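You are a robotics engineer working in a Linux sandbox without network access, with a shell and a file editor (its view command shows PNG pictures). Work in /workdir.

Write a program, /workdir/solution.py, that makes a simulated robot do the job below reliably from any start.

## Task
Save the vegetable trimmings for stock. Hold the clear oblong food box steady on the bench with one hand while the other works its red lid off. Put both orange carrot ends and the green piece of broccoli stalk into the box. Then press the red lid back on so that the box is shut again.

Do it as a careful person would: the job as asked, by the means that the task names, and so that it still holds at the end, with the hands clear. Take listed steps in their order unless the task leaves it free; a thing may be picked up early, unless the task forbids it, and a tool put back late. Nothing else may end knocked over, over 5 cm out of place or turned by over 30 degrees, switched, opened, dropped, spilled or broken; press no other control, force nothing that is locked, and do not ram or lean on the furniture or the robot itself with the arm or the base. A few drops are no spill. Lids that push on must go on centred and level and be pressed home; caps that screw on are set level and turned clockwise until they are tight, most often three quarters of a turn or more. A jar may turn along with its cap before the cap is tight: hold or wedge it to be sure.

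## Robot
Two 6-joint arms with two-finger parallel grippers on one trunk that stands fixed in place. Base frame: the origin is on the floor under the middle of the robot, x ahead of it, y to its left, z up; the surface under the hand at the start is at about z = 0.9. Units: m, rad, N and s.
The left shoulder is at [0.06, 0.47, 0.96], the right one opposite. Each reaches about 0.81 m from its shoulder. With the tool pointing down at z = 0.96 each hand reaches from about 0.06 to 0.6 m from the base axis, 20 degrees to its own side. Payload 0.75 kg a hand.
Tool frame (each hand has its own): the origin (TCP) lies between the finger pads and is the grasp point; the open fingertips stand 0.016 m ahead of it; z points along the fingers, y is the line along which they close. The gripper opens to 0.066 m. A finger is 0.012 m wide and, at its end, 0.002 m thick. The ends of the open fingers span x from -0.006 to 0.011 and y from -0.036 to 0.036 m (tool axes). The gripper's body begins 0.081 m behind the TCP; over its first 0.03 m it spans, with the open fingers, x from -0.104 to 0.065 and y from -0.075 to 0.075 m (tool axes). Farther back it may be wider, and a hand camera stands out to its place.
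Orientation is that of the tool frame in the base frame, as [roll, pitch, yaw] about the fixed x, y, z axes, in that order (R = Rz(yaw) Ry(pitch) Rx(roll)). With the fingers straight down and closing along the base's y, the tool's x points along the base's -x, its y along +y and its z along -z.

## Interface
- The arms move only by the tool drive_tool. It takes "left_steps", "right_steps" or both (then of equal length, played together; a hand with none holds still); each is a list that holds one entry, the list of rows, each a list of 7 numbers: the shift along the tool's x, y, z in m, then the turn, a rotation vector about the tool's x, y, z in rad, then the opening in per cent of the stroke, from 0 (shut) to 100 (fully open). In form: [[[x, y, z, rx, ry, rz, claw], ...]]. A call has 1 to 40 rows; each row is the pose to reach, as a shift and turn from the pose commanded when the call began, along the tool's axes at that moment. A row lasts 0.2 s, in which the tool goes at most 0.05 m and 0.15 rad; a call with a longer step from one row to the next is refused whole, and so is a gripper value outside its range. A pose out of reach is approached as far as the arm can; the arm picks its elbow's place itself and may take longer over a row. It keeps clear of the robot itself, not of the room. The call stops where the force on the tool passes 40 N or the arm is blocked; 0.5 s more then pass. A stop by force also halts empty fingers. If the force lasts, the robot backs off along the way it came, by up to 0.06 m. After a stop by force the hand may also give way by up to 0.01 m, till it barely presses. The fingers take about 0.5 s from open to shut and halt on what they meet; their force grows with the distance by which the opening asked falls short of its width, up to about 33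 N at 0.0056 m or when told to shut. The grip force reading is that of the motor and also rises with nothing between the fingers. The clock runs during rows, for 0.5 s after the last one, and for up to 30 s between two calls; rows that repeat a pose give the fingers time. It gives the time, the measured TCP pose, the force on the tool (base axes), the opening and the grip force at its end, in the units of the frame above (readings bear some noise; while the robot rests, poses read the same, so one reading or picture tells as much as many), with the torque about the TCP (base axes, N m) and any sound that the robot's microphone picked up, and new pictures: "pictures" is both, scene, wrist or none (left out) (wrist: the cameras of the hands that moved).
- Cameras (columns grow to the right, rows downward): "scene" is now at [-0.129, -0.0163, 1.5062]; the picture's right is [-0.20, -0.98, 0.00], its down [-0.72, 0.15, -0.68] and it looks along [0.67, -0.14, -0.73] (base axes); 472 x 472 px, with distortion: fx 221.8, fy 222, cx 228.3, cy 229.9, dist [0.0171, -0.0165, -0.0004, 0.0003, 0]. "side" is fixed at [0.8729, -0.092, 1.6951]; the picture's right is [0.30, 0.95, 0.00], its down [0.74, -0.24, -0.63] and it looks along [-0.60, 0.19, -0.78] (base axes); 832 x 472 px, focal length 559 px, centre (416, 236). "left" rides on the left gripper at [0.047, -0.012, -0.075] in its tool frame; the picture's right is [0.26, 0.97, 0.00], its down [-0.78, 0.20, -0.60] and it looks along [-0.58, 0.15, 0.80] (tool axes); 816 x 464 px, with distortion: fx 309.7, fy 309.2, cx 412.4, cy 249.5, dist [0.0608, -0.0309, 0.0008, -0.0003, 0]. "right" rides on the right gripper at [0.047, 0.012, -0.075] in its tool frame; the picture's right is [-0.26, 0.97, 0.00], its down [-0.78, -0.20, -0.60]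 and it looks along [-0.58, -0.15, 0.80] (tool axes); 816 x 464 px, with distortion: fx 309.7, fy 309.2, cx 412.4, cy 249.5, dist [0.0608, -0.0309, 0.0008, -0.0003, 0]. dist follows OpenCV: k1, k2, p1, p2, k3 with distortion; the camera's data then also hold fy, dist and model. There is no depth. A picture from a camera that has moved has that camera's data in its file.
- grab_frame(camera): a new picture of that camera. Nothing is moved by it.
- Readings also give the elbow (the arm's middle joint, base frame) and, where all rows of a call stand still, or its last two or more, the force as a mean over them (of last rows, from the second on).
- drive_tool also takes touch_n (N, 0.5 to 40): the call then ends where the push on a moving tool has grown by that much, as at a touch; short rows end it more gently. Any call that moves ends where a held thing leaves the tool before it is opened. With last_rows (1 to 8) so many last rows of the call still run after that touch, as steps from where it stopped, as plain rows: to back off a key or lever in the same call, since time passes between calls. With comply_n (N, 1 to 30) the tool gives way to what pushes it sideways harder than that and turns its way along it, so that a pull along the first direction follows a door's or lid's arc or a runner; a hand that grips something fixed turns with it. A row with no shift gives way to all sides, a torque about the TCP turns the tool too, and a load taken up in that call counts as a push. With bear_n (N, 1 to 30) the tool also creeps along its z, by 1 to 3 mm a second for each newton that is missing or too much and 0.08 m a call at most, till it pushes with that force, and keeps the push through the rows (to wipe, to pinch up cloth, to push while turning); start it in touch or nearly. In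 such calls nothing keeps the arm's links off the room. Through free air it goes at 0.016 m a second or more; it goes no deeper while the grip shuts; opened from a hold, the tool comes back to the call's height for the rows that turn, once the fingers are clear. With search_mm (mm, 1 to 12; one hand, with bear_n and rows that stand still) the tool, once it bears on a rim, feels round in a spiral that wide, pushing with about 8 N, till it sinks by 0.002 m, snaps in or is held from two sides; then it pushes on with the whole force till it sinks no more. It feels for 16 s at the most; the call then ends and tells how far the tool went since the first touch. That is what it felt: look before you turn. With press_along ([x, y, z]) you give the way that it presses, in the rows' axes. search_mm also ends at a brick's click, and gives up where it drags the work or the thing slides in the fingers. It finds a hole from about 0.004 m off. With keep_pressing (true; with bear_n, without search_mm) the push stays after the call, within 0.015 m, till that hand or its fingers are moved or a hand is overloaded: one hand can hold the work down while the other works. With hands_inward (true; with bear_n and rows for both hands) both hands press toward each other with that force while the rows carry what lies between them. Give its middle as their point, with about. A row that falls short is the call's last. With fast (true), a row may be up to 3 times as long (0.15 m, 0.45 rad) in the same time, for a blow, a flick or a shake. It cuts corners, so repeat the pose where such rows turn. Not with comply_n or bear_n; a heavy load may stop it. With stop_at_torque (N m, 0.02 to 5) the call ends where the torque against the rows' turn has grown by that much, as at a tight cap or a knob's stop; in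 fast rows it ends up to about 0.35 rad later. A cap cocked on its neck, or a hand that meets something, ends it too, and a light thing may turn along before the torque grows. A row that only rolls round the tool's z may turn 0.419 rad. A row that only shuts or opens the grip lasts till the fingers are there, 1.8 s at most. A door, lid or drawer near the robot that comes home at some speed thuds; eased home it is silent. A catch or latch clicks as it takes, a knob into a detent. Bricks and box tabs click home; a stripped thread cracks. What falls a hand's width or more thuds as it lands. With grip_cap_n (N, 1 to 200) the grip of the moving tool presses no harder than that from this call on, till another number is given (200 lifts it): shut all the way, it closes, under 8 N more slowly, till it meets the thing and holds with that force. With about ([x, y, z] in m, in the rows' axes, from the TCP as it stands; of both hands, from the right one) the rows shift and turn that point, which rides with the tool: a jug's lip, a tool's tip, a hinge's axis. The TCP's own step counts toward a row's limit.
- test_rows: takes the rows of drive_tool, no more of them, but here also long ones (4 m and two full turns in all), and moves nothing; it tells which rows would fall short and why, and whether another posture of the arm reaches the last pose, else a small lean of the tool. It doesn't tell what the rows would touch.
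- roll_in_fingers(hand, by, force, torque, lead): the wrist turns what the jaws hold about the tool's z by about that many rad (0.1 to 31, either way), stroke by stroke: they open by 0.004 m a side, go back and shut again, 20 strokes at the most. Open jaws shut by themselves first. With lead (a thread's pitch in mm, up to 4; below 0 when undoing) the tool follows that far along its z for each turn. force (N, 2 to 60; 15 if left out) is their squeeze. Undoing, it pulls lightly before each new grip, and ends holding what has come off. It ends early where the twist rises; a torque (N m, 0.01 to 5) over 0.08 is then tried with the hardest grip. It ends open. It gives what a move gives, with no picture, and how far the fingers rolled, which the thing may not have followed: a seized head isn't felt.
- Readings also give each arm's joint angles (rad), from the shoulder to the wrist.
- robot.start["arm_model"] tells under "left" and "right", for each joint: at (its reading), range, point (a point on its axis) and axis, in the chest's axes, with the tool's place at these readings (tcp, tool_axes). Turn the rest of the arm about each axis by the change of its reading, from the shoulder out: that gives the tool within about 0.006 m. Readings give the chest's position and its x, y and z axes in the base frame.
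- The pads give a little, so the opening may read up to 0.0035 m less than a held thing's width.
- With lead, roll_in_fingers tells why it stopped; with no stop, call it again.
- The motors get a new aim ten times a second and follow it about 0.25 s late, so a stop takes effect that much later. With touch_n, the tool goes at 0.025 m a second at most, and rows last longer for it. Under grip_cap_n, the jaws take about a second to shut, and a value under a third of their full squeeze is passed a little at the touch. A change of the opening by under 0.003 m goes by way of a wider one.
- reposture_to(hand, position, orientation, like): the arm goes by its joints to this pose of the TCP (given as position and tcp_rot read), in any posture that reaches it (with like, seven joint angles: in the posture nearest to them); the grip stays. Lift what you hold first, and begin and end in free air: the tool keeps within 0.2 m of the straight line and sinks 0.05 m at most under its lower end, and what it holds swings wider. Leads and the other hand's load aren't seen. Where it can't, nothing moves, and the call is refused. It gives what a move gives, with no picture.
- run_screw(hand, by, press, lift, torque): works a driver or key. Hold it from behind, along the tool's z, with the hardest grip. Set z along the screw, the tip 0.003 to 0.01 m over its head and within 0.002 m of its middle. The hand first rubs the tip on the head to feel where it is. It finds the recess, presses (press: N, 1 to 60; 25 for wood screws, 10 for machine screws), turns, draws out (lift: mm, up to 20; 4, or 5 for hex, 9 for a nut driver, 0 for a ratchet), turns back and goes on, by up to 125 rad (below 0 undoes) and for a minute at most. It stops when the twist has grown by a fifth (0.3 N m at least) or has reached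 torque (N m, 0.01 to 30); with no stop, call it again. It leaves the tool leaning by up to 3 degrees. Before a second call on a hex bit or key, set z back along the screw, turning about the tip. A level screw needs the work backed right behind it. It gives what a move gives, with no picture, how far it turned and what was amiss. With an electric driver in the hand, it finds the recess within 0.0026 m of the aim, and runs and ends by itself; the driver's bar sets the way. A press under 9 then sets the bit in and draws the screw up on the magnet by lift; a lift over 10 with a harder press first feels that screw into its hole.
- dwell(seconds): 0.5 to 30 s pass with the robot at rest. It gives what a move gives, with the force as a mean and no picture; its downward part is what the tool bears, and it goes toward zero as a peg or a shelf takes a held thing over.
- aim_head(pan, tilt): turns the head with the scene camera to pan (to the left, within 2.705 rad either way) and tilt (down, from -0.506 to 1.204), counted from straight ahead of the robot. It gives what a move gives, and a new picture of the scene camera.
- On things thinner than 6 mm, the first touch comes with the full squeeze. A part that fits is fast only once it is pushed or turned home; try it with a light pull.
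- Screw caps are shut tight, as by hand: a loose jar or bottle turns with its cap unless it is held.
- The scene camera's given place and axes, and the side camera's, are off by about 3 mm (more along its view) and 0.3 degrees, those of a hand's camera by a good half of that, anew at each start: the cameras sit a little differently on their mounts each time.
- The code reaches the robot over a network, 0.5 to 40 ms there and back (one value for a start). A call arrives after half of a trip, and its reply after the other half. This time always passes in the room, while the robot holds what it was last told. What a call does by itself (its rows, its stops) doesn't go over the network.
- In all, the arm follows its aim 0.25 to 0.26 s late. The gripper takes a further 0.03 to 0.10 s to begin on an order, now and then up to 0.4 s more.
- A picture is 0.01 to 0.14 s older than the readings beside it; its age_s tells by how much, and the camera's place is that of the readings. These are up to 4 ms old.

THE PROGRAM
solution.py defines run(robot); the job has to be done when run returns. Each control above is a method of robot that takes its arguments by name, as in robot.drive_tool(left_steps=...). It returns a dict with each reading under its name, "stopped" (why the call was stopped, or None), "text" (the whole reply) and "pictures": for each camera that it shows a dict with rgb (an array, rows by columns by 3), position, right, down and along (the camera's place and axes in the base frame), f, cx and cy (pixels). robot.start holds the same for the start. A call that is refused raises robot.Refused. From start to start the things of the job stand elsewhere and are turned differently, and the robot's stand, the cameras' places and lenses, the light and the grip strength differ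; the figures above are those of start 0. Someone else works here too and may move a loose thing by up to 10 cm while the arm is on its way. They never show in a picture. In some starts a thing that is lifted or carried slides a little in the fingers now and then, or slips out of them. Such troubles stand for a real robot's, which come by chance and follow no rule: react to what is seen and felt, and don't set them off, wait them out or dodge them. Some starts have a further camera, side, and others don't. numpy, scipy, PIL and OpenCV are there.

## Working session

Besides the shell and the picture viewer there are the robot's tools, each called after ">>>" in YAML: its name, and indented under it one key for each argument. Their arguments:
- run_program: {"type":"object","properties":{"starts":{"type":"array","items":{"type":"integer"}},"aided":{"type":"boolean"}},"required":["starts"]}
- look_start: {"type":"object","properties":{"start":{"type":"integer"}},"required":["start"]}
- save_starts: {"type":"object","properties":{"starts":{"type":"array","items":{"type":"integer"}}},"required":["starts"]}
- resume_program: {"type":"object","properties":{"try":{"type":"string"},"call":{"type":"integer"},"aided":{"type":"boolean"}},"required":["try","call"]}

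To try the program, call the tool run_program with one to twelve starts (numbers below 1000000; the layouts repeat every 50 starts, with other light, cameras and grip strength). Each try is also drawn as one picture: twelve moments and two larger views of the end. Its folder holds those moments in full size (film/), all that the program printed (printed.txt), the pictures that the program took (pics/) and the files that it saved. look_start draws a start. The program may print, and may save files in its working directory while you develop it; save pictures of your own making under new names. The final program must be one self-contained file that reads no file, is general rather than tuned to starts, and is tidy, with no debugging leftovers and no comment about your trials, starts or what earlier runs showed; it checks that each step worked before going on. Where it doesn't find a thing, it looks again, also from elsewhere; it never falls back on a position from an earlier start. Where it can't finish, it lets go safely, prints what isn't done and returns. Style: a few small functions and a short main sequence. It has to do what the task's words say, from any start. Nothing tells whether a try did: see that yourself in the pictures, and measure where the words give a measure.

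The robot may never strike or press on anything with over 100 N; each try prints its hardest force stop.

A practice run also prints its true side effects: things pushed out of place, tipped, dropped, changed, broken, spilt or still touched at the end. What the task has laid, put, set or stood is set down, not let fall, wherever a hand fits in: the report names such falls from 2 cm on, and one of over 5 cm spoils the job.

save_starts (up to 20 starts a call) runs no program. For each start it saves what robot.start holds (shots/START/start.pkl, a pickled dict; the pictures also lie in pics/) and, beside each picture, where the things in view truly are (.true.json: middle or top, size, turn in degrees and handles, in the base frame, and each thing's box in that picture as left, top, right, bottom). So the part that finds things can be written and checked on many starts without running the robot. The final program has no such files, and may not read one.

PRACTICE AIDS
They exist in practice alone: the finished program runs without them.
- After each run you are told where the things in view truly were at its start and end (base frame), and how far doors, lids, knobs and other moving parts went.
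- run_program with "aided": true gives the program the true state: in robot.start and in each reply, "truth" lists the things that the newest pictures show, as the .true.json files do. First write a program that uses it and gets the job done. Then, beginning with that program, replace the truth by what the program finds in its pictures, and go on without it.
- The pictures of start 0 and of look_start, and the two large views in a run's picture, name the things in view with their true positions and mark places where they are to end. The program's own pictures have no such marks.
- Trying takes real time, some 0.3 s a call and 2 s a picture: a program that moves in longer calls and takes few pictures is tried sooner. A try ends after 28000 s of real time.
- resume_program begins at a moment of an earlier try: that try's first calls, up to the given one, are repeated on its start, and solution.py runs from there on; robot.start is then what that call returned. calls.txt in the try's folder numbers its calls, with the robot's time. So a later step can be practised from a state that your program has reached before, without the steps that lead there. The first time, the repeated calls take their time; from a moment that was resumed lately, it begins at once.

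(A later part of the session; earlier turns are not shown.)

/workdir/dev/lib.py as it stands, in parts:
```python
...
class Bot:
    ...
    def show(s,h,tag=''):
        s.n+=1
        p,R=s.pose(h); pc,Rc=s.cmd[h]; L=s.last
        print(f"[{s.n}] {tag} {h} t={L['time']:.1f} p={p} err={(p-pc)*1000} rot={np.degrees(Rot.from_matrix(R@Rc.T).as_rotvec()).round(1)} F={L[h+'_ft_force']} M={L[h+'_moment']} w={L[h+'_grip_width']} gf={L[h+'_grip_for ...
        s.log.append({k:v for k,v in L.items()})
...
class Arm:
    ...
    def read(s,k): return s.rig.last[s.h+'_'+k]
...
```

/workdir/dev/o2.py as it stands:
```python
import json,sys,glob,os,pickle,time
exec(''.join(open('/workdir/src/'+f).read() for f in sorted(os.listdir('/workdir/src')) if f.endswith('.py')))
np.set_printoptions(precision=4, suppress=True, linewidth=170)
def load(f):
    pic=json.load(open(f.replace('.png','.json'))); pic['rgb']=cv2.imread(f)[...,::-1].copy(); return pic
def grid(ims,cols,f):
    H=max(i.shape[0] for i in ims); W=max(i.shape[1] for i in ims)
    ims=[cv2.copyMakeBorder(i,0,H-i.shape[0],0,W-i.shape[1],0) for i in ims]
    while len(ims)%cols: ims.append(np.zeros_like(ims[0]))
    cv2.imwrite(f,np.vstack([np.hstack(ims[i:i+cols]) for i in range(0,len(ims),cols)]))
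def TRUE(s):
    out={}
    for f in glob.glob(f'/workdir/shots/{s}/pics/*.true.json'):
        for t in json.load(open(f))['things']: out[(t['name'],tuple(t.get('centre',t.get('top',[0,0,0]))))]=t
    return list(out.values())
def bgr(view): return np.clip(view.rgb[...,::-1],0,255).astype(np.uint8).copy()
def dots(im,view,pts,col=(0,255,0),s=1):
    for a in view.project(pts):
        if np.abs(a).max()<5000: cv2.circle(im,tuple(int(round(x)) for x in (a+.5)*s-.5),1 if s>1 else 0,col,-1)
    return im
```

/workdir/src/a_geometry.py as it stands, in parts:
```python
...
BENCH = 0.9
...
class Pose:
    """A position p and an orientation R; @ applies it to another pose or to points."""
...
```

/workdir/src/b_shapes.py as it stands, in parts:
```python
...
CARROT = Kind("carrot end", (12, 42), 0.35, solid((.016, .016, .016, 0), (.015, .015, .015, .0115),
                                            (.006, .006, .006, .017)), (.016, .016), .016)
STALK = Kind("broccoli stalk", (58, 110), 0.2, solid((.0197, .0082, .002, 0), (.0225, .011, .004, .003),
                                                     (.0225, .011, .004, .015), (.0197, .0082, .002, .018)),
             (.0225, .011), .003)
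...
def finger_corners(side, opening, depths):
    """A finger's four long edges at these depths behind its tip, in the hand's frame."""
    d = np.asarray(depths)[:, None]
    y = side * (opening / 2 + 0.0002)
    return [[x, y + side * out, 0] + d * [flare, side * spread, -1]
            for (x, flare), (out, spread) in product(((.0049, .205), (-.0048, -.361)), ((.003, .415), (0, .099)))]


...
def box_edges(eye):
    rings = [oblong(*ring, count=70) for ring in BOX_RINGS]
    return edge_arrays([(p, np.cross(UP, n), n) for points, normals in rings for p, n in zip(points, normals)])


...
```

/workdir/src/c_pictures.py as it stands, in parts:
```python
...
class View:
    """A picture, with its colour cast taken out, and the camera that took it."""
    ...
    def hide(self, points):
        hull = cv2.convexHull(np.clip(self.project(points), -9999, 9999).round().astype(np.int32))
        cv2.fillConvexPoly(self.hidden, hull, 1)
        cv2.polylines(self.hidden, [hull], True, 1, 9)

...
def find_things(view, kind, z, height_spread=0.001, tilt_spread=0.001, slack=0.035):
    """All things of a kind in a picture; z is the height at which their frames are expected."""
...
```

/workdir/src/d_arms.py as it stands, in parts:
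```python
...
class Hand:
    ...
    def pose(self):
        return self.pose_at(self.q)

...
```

```bash
cd /workdir && sed -E 's/ +/ /g' runs/021_start0/log.txt | head -175 | cut -c1-200; echo; sed -E 's/ +/ /g' runs/021_start2/log.txt | sed -n '30,75p' | cut -c1-200
```

```text
> find_box 
 [2] TRUE foo [ 360 -142 930] y-90 t0 | car [ 446 -118 908] y-151 t0 | bro [321 84 909] y-32 t0 | car [540 -91 908] y0 t0 | lid [ 360 -142 959] y-90 t0
 = spot_lid [ 354.3 -143.5 967.9] y-90.3 t0.0 
 [4] look right
 = fit_lid [ 353.6 -137. 966.8] y-90.2 t3.5 
 errors right [ 1. -0.1 0.2 -2.8 0.2 0.5] [-5.3 0.3 -0.6] miss 0.7 mount 1.00
 [6] look right
 = fit_lid [ 354.5 -143.5 968.3] y-90.2 t0.6 
 errors right [ 1. -0.2 0.4 -2.9 0.1 0.5] [-5.6 0.9 -0.8] miss 0.6 mount 1.00
 [8] look right
 = fit_lid [ 353.2 -143. 965.7] y-90.3 t0.4 
 errors right [ 0.7 -0. 0.1 -2.7 0.1 0.1] [-6.8 0.2 -0.4] miss 0.8 mount 1.00
 [10] look right
 = fit_lid [ 353.1 -143.4 967.2] y-90.1 t0.2 
 errors right [ 0.5 -0.1 0.3 -2.6 0. -0.1] [-7.2 1.4 -0. ] miss 0.8 mount 1.00
 [12] look right
 = fit_lid [ 354.1 -143.7 967.8] y-90.1 t0.6 
 errors right [ 0.4 -0.2 0.3 -2.6 0. -0.1] [-7.3 1.7 -0.1] miss 0.8 mount 1.00
 [14] go left [ 355. 16. 1058.] off [ -0.1 0.8 -11.6] [1.5 0.4 0.1] q [ 1.19 0.37 1.22 -0.77] w 0.066
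 [15] look left
 = fit_lid [ 363.2 -150.8 973.4] y-88.5 t1.9 
 errors left [ 0.2 -0.2 0. -0.7 1.8 -0.9] [0.3 0.4 0.7] miss 0.3 mount 0.79
 [17] look left
 = fit_lid [ 356.2 -142.4 967.8] y-89.9 t0.0 
 errors left [ 0.4 0. 0. -0.7 1.3 -0.8] [0. 2.3 1.4] miss 0.4 mount 0.97
 [19] look left
 = fit_lid [ 352.8 -143.1 968.7] y-90.3 t0.2 
 errors left [ 0.4 0. 0.3 -0.7 0.9 -0.9] [-0. 2.9 2.2] miss 0.6 mount 0.97
 = spot_lid [ 354.2 -143.8 968. ] y-90.2 t0.0 
> open_box 
 > clear_the_way 
 > take_stock 
 [24] look right
 = fit_lid [ 354.3 -143.2 968.1] y-90.2 t0.4 
 [26] look right
 [28] look right
 = take_stock in[] out[car [533.9 -93.5 900. ] y-73.3 t0.0, bro [317.5 82.4 899.9] y-27.9 t0.0, car [ 443.3 -120.1 899.1] y-124.2 t0.0] 
 = clear_the_way in[] out[car [533.9 -93.5 900. ] y-73.3 t0.0, bro [317.5 82.4 899.9] y-27.9 t0.0, car [ 443.3 -120.1 899.1] y-124.2 t0.0], -1 
 = free_spot [ 368.5 -383.2 927. ] y-90.2 t0.0 
 > hold_box left, -1
 [30] go left [ 399. 4. 1005.] off [ 3.8 6.5 -14.7] [1.6 0.7 0.5] q [ 1.16 0.97 1.27 -1.55] w 0.066
 [32] look left
 = fit_lid [ 354.6 -142.8 967.9] y-89.7 t0.3 
 [33] go left [376. -48. 935.] off [ 0.6 1.2 -3.5] [ 0.1 -0. 0.2] q [ 1.18 1.04 1.08 -1.63] w 0.066
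 [34] look left
 = fit_lid [ 354.4 -141.5 968.2] y-89.9 t0.2 
 [35] go left [370. -62. 924.] off [-0.7 -0.4 -1.2] [ 0. -0.2 0.3] q [ 1.15 1.05 1.06 -1.62] w 0.066
 [36] look left
 = fit_lid [ 353.9 -140.9 968.4] y-90.0 t0.2 
 [37] go left [365. -73. 916.] off [0.1 0.2 0.9] [ 0.1 0.1 -0. ] q [ 1.12 1.05 1.05 -1.6 ] w 0.066
 [38] look left
 = fit_lid [ 354. -140.6 968.5] y-89.9 t0.3 
 [39] go left [360. -84. 907.] off [ 1.1 -0.2 0.6] [ 0. 0.3 -0.2] q [ 1.08 1.05 1.04 -1.6 ] w 0.066
 [40] jaws left 0.0515, 3 {'rows': 8} -> 0.0638 3.5
 [41] jaws left 0.0515, 14 {'rows': 8} -> 0.0636 11.8
 > pinch_lid right, -1
 [43] TRUE foo [ 359 -145 930] y-89 t0 | car [ 446 -118 908] y-151 t0 | bro [321 84 909] y-32 t0 | car [540 -91 908] y0 t0 | lid [ 359 -145 959] y-89 t0
 [43] look right
 = fit_lid [ 351.9 -147. 968.7] y-89.0 t0.1 
 [44] go right [ 395. -124. 1000.] off [-0.3 2.5 3.5] [ 0.2 -0.3 0.2] q [1.46 0.43 1.2 2.09] w 0.03
 [45] look right
 = fit_lid [ 351.8 -146.9 968.8] y-89.0 t0.1 
 [46] go right [ 395. -114. 980.] off [ 0.8 -2.1 -0.5] [ 0.2 -0. 0.1] q [1.5 0.44 1.13 2.07] w 0.03
 [47] look right
 = fit_lid [ 351.7 -147.1 969.1] y-89.0 t0.1 
 [48] go right [ 395. -107. 964.] off [ 1.8 -0. 3.8] [ 0.2 -0.3 -0.3] q [1.5 0.43 1.09 2.08] w 0.03
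 [49] jaws right 0 {'force': 5, 'rows': 8} -> 0.0118 2.7
 [50] jaws right 0 {} -> 0.0108 32.8
 [51] shove [ 396.3 -106. 968. ] y90.9 t25.2 [0.0, -0.2, 6.0] 0.0631
 [52] shove [ 396.1 -106.1 968.1] y90.9 t25.2 [-3.9, -3.7, 1.4] 0.0631
 [53] shove [ 393.8 -107.8 968.2] y90.8 t24.6 [-11.9, -9.0, -4.4] 0.0631
 [54] shove [ 393.4 -108.1 968.3] y90.6 t24.2 [-13.6, -11.5, -6.8] 0.0629
 [55] shove [ 392.7 -108.6 968.6] y90.5 t24.0 [-12.1, -10.6, -7.7] 0.0629
 [56] ** ['heard: pop']
 [56] shove [ 392.7 -108.5 971.2] y90.5 t23.9 [-9.5, -7.5, -6.0] 0.0629
 > park_lid right, [ 368.5 -383.2 927. ] y-90.2 t0.0, -1
 [57] go right [ 393. -108. 977.] off [ 0.5 -0.8 -2.7] [-0.4 0.1 -0.2] q [1.47 0.41 1.15 2.12] w 0.0108
 [58] go right [ 393. -109. 988.] off [-0.4 0.2 -5.3] [-0.5 0.4 -0.3] q [1.44 0.4 1.19 2.14] w 0.0108
 [59] go right [ 393. -109. 1003.] off [ 2.4 0.3 -1.6] [-0.2 0. -0.4] q [1.38 0.39 1.25 2.17] w 0.0108
 [60] TRUE foo [ 357 -147 930] y-89 t0 | car [ 446 -118 908] y-151 t0 | bro [321 84 909] y-32 t0 | car [540 -91 908] y0 t0 | lid [ 358 -147 994] y-90 t1
 [60] look right
 = fit_lid [ 351.6 -148.8 1003.5] y-90.3 t1.0 
 = grip_on_lid [-40.3 43.3 -0.9] y180.0 t23.6 
 [63] TRUE foo [ 357 -147 930] y-89 t0 | car [ 446 -118 908] y-151 t0 | bro [321 84 909] y-32 t0 | car [540 -91 908] y0 t0 | lid [ 376 -383 942] y-90 t0
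 [63] look right
 = fit_lid [ 367.6 -384.6 949.5] y-90.1 t0.7 
 = grip_on_lid [-40.2 43.3 -0.5] y180.0 t24.2 
 [64] go right [ 412. -343. 926.] off [ 1. 1. -0.4] [0.1 0.2 0.4] q [1.9 0.52 1.14 1.46] w 0.0108
 [65] jaws right 0.0198 {} -> 0.0197 0.1
 [66] go right [ 413. -363. 968.] off [ 0.2 -0.2 -3.5] [0.3 0.2 0. ] q [1.82 0.5 1.27 1.47] w 0.0197
 [67] jaws left 0.0716 {} -> 0.066 0.0
 [68] go left [376. -50. 935.] off [ 0.9 -1.7 -5.3] [0.2 0.3 0.2] q [ 1.15 1.04 1.09 -1.62] w 0.066
> fill_box 
 > take_stock 
 [73] TRUE foo [ 357 -147 930] y-89 t0 | car [ 446 -118 908] y-151 t0 | bro [321 84 909] y-32 t0 | car [540 -91 908] y0 t0 | lid [ 371 -377 918] y-97 t0
 [75] look right
 = fit_box [ 348.1 -148.5 900.2] y-89.2 t0.3 
 [77] look right
 [79] look right
 = take_stock in[] out[car [533.9 -93.5 900. ] y-73.3 t0.0, bro [317.6 82.4 899.9] y-28.2 t0.0, car [ 442.5 -119.5 900. ] y-91.7 t0.0] 
 > put_in_box , in[] out[car [533.9 -93.5 900. ] y-73.3 t0.0, bro [317.6 82.4 899.9] y-28.2 t0.0, car [ 442.5 -119.5 900. ] y-91.7 t0.0], car [533.9 -93.5 900. ] y-73.3 t0.0, [-0.6 1. 4.1] y-60.0 t12.
 > pick right, car [533.9 -93.5 900. ] y-73.3 t0.0, [-0.6 1. 4.1] y-60.0 t12.0
 [82] look right
 = see_trimming car [537.6 -91.3 897.5] y-73.3 t0.0 
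 [83] go right [534. -95. 931.] off [0.4 0.2 0.3] [-0.1 -0. 0. ] q [ 0.52 0.08 1.51 -0.16] w 0.0497
 [84] look right
 = see_trimming car [537. -92.1 898.8] y-73.3 t0.0 
 [85] go right [538. -91. 903.] off [-0.5 1.3 0.3] [0.4 0.2 0.1] q [ 0.59 0.09 1.43 -0.17] w 0.0497
 [86] jaws right 0 {'force': 12, 'rows': 7} -> 0.0305 9.9
 [87] go right [ 537. -88. 1005.] off [ 1.3 -1.1 -10.1] [-0.8 0.8 -0.4] q [ 0.57 0.08 1.44 -0.16] w 0.0305
 [90] TRUE foo [ 357 -147 930] y-89 t0 | car [ 446 -118 908] y-151 t0 | bro [321 84 909] y-32 t0 | car [ 313 -148 1029] y-45 t6 | lid [ 371 -377 918] y-97 t0
 [90] look right
 = fit_box [ 349.4 -149.5 899.6] y-89.2 t0.5 
 = plan_drop [ 349.1 -125.5 913.1] y-179.2 t0.0 
 [93] go right [ 349. -125. 913.] off [-0.3 -0.9 -0.6] [0.1 0.1 0.1] q [1.48 0.05 1.28 0.83] w 0.0305
 [94] jaws right 0.0375 {} -> 0.0374 0.0
 [95] go right [ 349. -125. 974.] off [-0.7 -1.8 -5.1] [-0.2 0.4 -0.2] q [1.34 0.05 1.46 0.84] w 0.0374
 > take_stock 
 [98] TRUE foo [ 357 -147 930] y-89 t0 | car [ 446 -118 908] y-151 t0 | bro [321 84 909] y-32 t0 | car [ 351 -125 912] y-45 t0 | lid [ 371 -377 918] y-97 t0
 [100] look right
 = fit_box [ 350. -148.3 898.9] y-89.2 t0.5 
 [102] look right
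 [104] look right
 = take_stock in[car [ 346.2 -127.6 900.2] y-88.0 t0.0] out[bro [317.4 82.1 899.9] y-27.1 t0.0, car [ 442.5 -119.6 899.9] y-96.2 t0.0] 
 > put_in_box , in[car [ 346.2 -127.6 900.2] y-88.0 t0.0] out[bro [317.4 82.1 899.9] y-27.1 t0.0, car [ 442.5 -119.6 899.9] y-96.2 t0.0], car [ 442.5 -119.6 899.9] y-96.2 t0.0, [0. 0. 4.] y-90.0 t0.0
 > pick right, car [ 442.5 -119.6 899.9] y-96.2 t0.0, [0. 0. 4.] y-90.0 t0.0
 [107] look right
 = see_trimming car [ 441.6 -120.5 898.8] y-96.2 t0.0 
 [108] go right [ 442. -120. 933.] off [-0.5 -1. -1.4] [ 0. -0.2 0.1] q [1.01 0.04 1.5 0.83] w 0.0504
 [109] look right
 = see_trimming car [ 441.8 -120.7 899.4] y-96.2 t0.0 
 [110] go right [ 442. -121. 903.] off [-0.5 1.1 5.4] [ 0.5 -0.6 -0.1] q [1.08 0.05 1.42 0.84] w 0.0504
 [111] jaws right 0 {'force': 12, 'rows': 7} -> 0.0305 9.9
 [114] TRUE foo [ 357 -147 930] y-89 t0 | car [ 320 -147 1024] y-143 t5 | bro [321 84 909] y-32 t0 | car [ 351 -125 912] y-45 t0 | lid [ 371 -377 918] y-97 t0
 [114] look right
 = fit_box [ 348.9 -149.5 899. ] y-87.5 t0.6 
 = plan_drop [ 350.4 -185.5 913.2] y-177.5 t12.0 
 [117] go right [ 350. -185. 913.] off [ 0.4 0.6 -0.2] [ 0.1 -0.1 -0.4] q [ 1.53 -0.1 1.4 0.83] w 0.0305
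 [118] jaws right 0.0375 {} -> 0.0374 0.0
 [119] go right [ 350. -185. 974.] off [ 0.6 0.7 -3.4] [-0.4 0.5 -0.4] q [ 1.39 -0.1 1.59 0.8 ] w 0.0374
 > take_stock 
 [122] TRUE foo [ 357 -147 930] y-89 t0 | car [ 358 -183 912] y-143 t0 | bro [321 84 909] y-32 t0 | car [ 351 -125 912] y-45 t0 | lid [ 371 -377 918] y-97 t0
 [124] look right
 = fit_box [ 349.6 -148.8 899.2] y-87.6 t0.6 
 [126] look right
 [128] look right
 = take_stock in[car [ 355.8 -183.9 899.4] y-38.9 t0.0, car [ 346. -127.5 900.3] y-78.6 t0.0] out[bro [316.9 82.3 899.9] y-28.7 t0.0] 
 > move_aside , in[car [ 355.8 -183.9 899.4] y-38.9 t0.0, car [ 346. -127.5 900.3] y-78.6 t0.0] out[bro [316.9 82.3 899.9] y-28.7 t0.0], bro [316.9 82.3 899.9] y-28.7 t0.0
 !! TROUBLE there is no free place on the bench
> let_go 
 [129] jaws right 0.075 {} -> 0.066 0.1
 [131] jaws left 0.075 {} -> 0.066 0.0
> fill_box 
 > take_stock 
 [134] look right
 = fit_box [ 348.6 -148. 899.5] y-89.4 t0.3 
 [136] look right
 [138] look right
 = take_stock in[car [ 355.8 -183.8 899.3] y-170.5 t0.0, car [ 346.2 -127.4 900.1] y-87.4 t0.0] out[bro [317.4 82.2 899.9] y-27.1 t0.0] 
 > move_aside , in[car [ 355.8 -183.8 899.3] y-170.5 t0.0, car [ 346.2 -127.4 900.1] y-87.4 t0.0] out[bro [317.4 82.2 899.9] y-27.1 t0.0], bro [317.4 82.2 899.9] y-27.1 t0.0
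 !! TROUBLE there is no free place on the bench
> let_go 
 [139] jaws right 0.075 {} -> 0.066 0.1
 [141] jaws left 0.075 {} -> 0.066 0.0
> fill_box 
 > take_stock 
 [144] look right
 = fit_box [ 348.7 -148.6 899.5] y-89.4 t0.4 
 [146] look right
 [148] look right
 = take_stock in[car [ 355.8 -183.8 899.3] y-140.5 t0.0, car [ 346.3 -127.3 900.2] y-98.2 t0.0] out[bro [317.5 82.4 899.9] y-28.5 t0.0] 
 > move_aside , in[car [ 355.8 -183.8 899.3] y-140.5 t0.0, car [ 346.3 -127.3 900.2] y-98.2 t0.0] out[bro [317.5 82.4 899.9] y-28.5 t0.0], bro [317.5 82.4 899.9] y-28.5 t0.0
 !! TROUBLE there is no free place on the bench
> let_go 
 [149] jaws right 0.075 {} -> 0.066 0.1

 = spot_lid [ 305.4 -244.4 968. ] y-90.5 t0.0 
> open_box 
 > clear_the_way 
 > take_stock 
 [23] look right
 = fit_lid [ 305.6 -244.4 968.7] y-90.5 t0.4 
 = take_stock in[] out[car [ 441.1 -249. 900. ] y-93.4 t0.0, bro [263.5 -52.4 899.9] y-113.4 t0.0, car [ 504.8 -214.3 900. ] y-91.1 t0.0] 
 > move_aside , in[] out[car [ 441.1 -249. 900. ] y-93.4 t0.0, bro [263.5 -52.4 899.9] y-113.4 t0.0, car [ 504.8 -214.3 900. ] y-91.1 t0.0], bro [263.5 -52.4 899.9] y-113.4 t0.0, 
 = free_spot [293.5 22.6 899.9] y-113.4 t0.0 
 > pick right, bro [263.5 -52.4 899.9] y-113.4 t0.0, [0. 0. 4.] y0.0 t0.0
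 [26] look right
 = see_trimming bro [262.6 -49.2 895. ] y-110.4 t0.0 
 [27] go right [263. -49. 929.] off [ 0.6 0.1 -0.3] [ 0.4 -0.2 -0.5] q [ 1.39 -0.04 1.3 -0.09] w 0.0401
 [28] look right
 = see_trimming bro [263.1 -48.8 897. ] y-110.5 t0.0 
 [29] go right [263. -49. 901.] off [-0.2 -0.3 1.2] [0.1 0. 0.4] q [ 1.44 -0.04 1.23 -0.11] w 0.0399
 [30] jaws right 0 {'force': 12, 'rows': 7} -> 0.0205 9.4
 > set_down right, [293.5 22.6 905.9] y-113.4 t0.0
 [35] go right [293. 23. 906.] off [ 1.7 -0.8 -2.7] [ 0. 0.3 -0.4] q [ 0.91 -0.03 1.46 -0.04] w 0.0203
 [36] jaws right 0.0293 {} -> 0.0293 0.1
 [37] go right [296. 21. 953.] off [ 0.1 -0.2 -1.6] [ 0. -0. -0.1] q [ 0.75 -0.04 1.62 -0.05] w 0.0293
 > take_stock 
 [40] TRUE foo [ 310 -251 930] y-90 t0 | car [ 444 -256 908] y0 t0 | bro [299 13 909] y-114 t0 | car [ 507 -222 908] y-153 t0 | lid [ 310 -251 959] y-90 t0
 [42] look right
 = fit_lid [ 305.8 -244.1 968.9] y-90.4 t0.4 
 = take_stock in[] out[car [ 440.2 -248.2 900. ] y-83.2 t0.0, car [ 504.4 -214.5 900. ] y-121.1 t0.0, bro [296.1 19.5 899.9] y-116.4 t0.0] 
 = clear_the_way in[] out[car [ 440.2 -248.2 900. ] y-83.2 t0.0, car [ 504.4 -214.5 900. ] y-121.1 t0.0, bro [296.1 19.5 899.9] y-116.4 t0.0], 1 
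 = free_spot [ 319.2 -484.1 927. ] y-90.4 t0.0 
 > hold_box left, 1
 !! TROUBLE the left hand cannot reach its place
> let_go 
 [44] jaws right 0.0749 {} -> 0.0659 0.0
 [45] jaws left 0.0749 {} -> 0.0659 0.1
> open_box 
 > clear_the_way 
 > take_stock 
 [48] look right
 = fit_lid [ 305.8 -244.2 968.9] y-90.5 t0.4 
 = take_stock in[] out[car [ 440.4 -248.8 900. ] y-103.6 t0.0, car [ 504.2 -214.5 900. ] y-140.9 t0.0, bro [296.1 19.5 899.9] y-116.4 t0.0] 
 = clear_the_way in[] out[car [ 440.4 -248.8 900. ] y-103.6 t0.0, car [ 504.2 -214.5 900. ] y-140.9 t0.0, bro [296.1 19.5 899.9] y-116.4 t0.0], 1 
 = free_spot [ 319. -484.2 927. ] y-90.5 t0.0 
 > hold_box left, 1
 !! TROUBLE the left hand cannot reach its place
> let_go 
 [50] jaws right 0.0749 {} -> 0.0659 0.0
 [51] jaws left 0.0749 {} -> 0.0659 0.2
```

View /workdir/runs/021_start0/film.png

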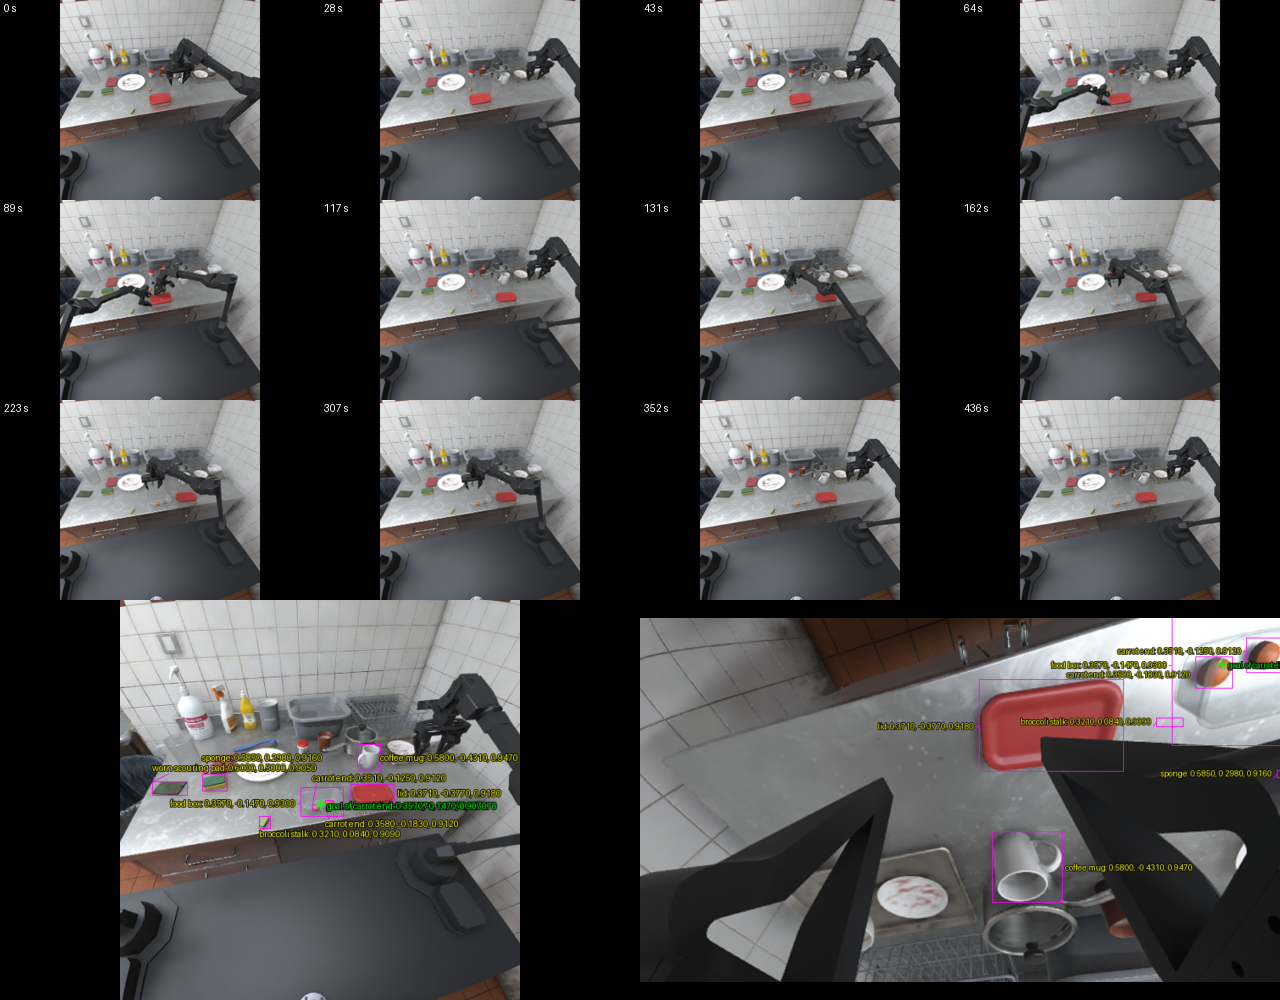

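```bash
cd /workdir && cat >> dev/o2.py <<'EOF'
def views(run):
    out={}
    for d in pickle.load(open(f'{run}/views.pkl','rb')):
        fs=glob.glob(f"{run}/pics/{d['call']:03d}_{d['hand']}.png")
        if fs: d['file']=fs[0]; out[d['call']]=d
    return out
def mkview(d):
    v=View(load(d['file'])); v.pose=Pose(*d['cam']); P=Pose(*d['pose'])
    for side in (1,-1): v.hide(P@np.vstack(finger_corners(side,d['width'],(0,0.03,0.06))))
    return v
def label(im,t): cv2.putText(im,str(t),(6,22),0,0.7,(0,255,255),2); return im
EOF
cat > show.py <<'EOF'
exec(open('/workdir/dev/o2.py').read())
# show.py out cols scale run:call ...
ims=[]
for a in sys.argv[4:]:
    r,cs=a.split(':'); r=glob.glob(f'runs/{r}')[0]; V=views(r)
    for c in cs.split(','):
        f=sorted(glob.glob(f'{r}/pics/{int(c):03d}_*.png'))[0]
        v=mkview(V[int(c)]) if int(c) in V else View(load(f)); im=bgr(v)
        for k in(CARROT,STALK):
            for th in find_things(v,k,BENCH): dots(im,v,th.pose@k.points,(255,0,0))
        d=V.get(int(c))
        if d and d['box'] and not d['shut']: dots(im,v,Pose(*d['box'])@box_edges(0)[0],(0,0,255))
        sc=float(sys.argv[3]); ims.append(label(cv2.resize(im,None,fx=sc,fy=sc,interpolation=cv2.INTER_AREA if sc<1 else cv2.INTER_CUBIC),r[5:]+' '+c))
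grid(ims,int(sys.argv[2]),sys.argv[1])
EOF
ls runs/021_start0/pics | head -20; python3 show.py v/a.png 2 1 021_start0:24,75,77,114,124,122
```

```text
000_left.json
000_left.png
000_right.json
000_right.png
000_scene.json
000_scene.png
000_side.json
000_side.png
002_scene.json
002_scene.png
004_right.json
004_right.png
006_right.json
006_right.png
009_right.json
009_right.png
012_right.json
012_right.png
014_right.json
014_right.pngTraceback (most recent call last):
  File "/workdir/show.py", line 7, in <module>
    f=sorted(glob.glob(f'{r}/pics/{int(c):03d}_*.png'))[0]
      ~~~~~~~~~~~~~~~~~~~~~~~~~~~~~~~~~~~~~~~~~~~~~~~~~^^^
IndexError: list index out of range
```

View /workdir/v/a.png

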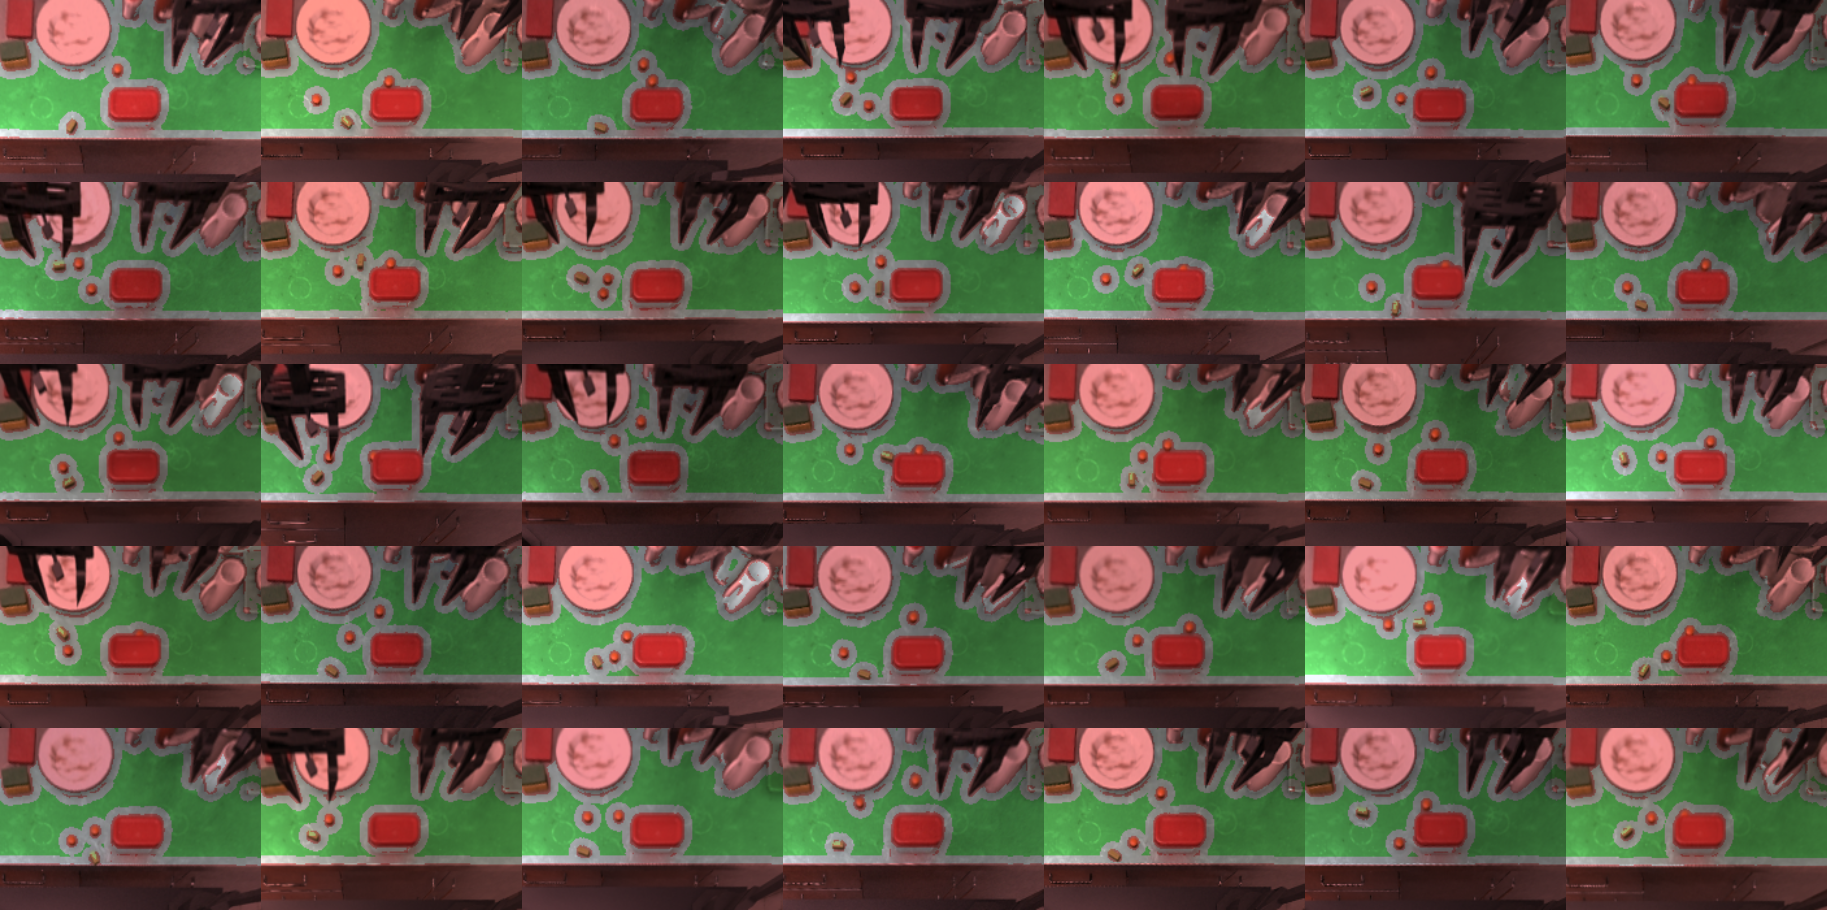

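```bash
cd /workdir && head -30 runs/021_start0/calls.txt | cut -c1-200; ls runs/021_start0/pics/*.png | wc -l; ls runs/021_start0/pics/*.png | xargs -n1 basename | tr '\n' ' '; cat runs/021_start0/pics/009_right.json
```

```text
1 2.3 s drive_tool
2 2.3 s grab_frame
3 5.4 s drive_tool
4 5.4 s grab_frame
5 7.2 s drive_tool
6 7.2 s grab_frame
7 12.7 s drive_tool
8 12.7 s grab_frame
9 20.7 s drive_tool
10 20.7 s grab_frame
11 22.7 s drive_tool
12 22.7 s grab_frame
13 27.8 s drive_tool
14 31.5 s drive_tool
15 31.5 s grab_frame
16 33.8 s drive_tool
17 33.8 s grab_frame
18 36.8 s drive_tool
19 36.8 s grab_frame
20 42.8 s drive_tool
21 42.9 s grab_frame
22 43.0 s grab_frame
23 45.9 s drive_tool
24 46.0 s grab_frame
25 47.5 s drive_tool
26 47.5 s grab_frame
27 49.6 s drive_tool
28 49.6 s grab_frame
29 52.7 s drive_tool
30 58.0 s drive_tool
65
000_left.png 000_right.png 000_scene.png 000_side.png 002_scene.png 004_right.png 006_right.png 009_right.png 012_right.png 014_right.png 018_left.png 021_left.png 023_left.png 026_scene.png 027_scene.png 029_right.png 031_right.png 034_right.png 039_left.png 041_left.png 043_left.png 046_left.png 052_right.png 055_right.png 057_right.png 072_right.png 076_right.png 089_scene.png 091_right.png 093_right.png 096_right.png 099_right.png 102_right.png 109_right.png 118_scene.png 120_right.png 122_right.png 124_right.png 128_right.png 130_right.png 136_right.png 145_scene.png 147_right.png 149_right.png 151_right.png 156_scene.png 158_right.png 160_right.png 162_right.png 167_scene.png 169_right.png 171_right.png 173_right.png 178_scene.png 180_right.png 182_right.png 184_right.png 189_scene.png 191_right.png 193_right.png 195_right.png 200_scene.png 202_right.png 204_right.png 206_right.png {"position": [0.3483, -0.3261, 1.0885], "right": [-0.9584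, 0.2427, 0.1503], "down": [0.2268, 0.3279, 0.9171], "along": [0.1733, 0.913, -0.3693], "f": 309.7, "cx": 412.4, "cy": 249.5, "fy": 309.2, "dist": [0.0608, -0.0309, 0.0008, -0.0003, 0], "model": "radial", "age_s": 0.028}
```

```bash
cd /workdir && python3 - <<'EOF'
p='dev/o2.py'; s=open(p).read()
old=s[s.index("def views(run)"):s.index("def mkview")]
new='''def files(run):
    cs=[int(l.split()[0]) for l in open(f'{run}/calls.txt') if 'grab_frame' in l or 'aim_head' in l]
    fs=sorted((f for f in glob.glob(f'{run}/pics/*.png') if '/000_' not in f),key=lambda f:int(os.path.basename(f).split('_')[0]))
    return dict(zip(cs,fs))
def views(run):
    F=files(run); out={}
    for d in pickle.load(open(f'{run}/views.pkl','rb')):
        if d['call'] in F: d['file']=F[d['call']]; out[d['call']]=d
    return out
'''
open(p,'w').write(s.replace(old,new))
p='show.py'; s=open(p).read()
open(p,'w').write(s.replace("sorted(glob.glob(f'{r}/pics/{int(c):03d}_*.png'))[0]","files(r)[int(c)]"))
EOF
python3 show.py v/a.png 2 1 021_start0:24,75,77,114,124,122
```

```text
(no output)
```

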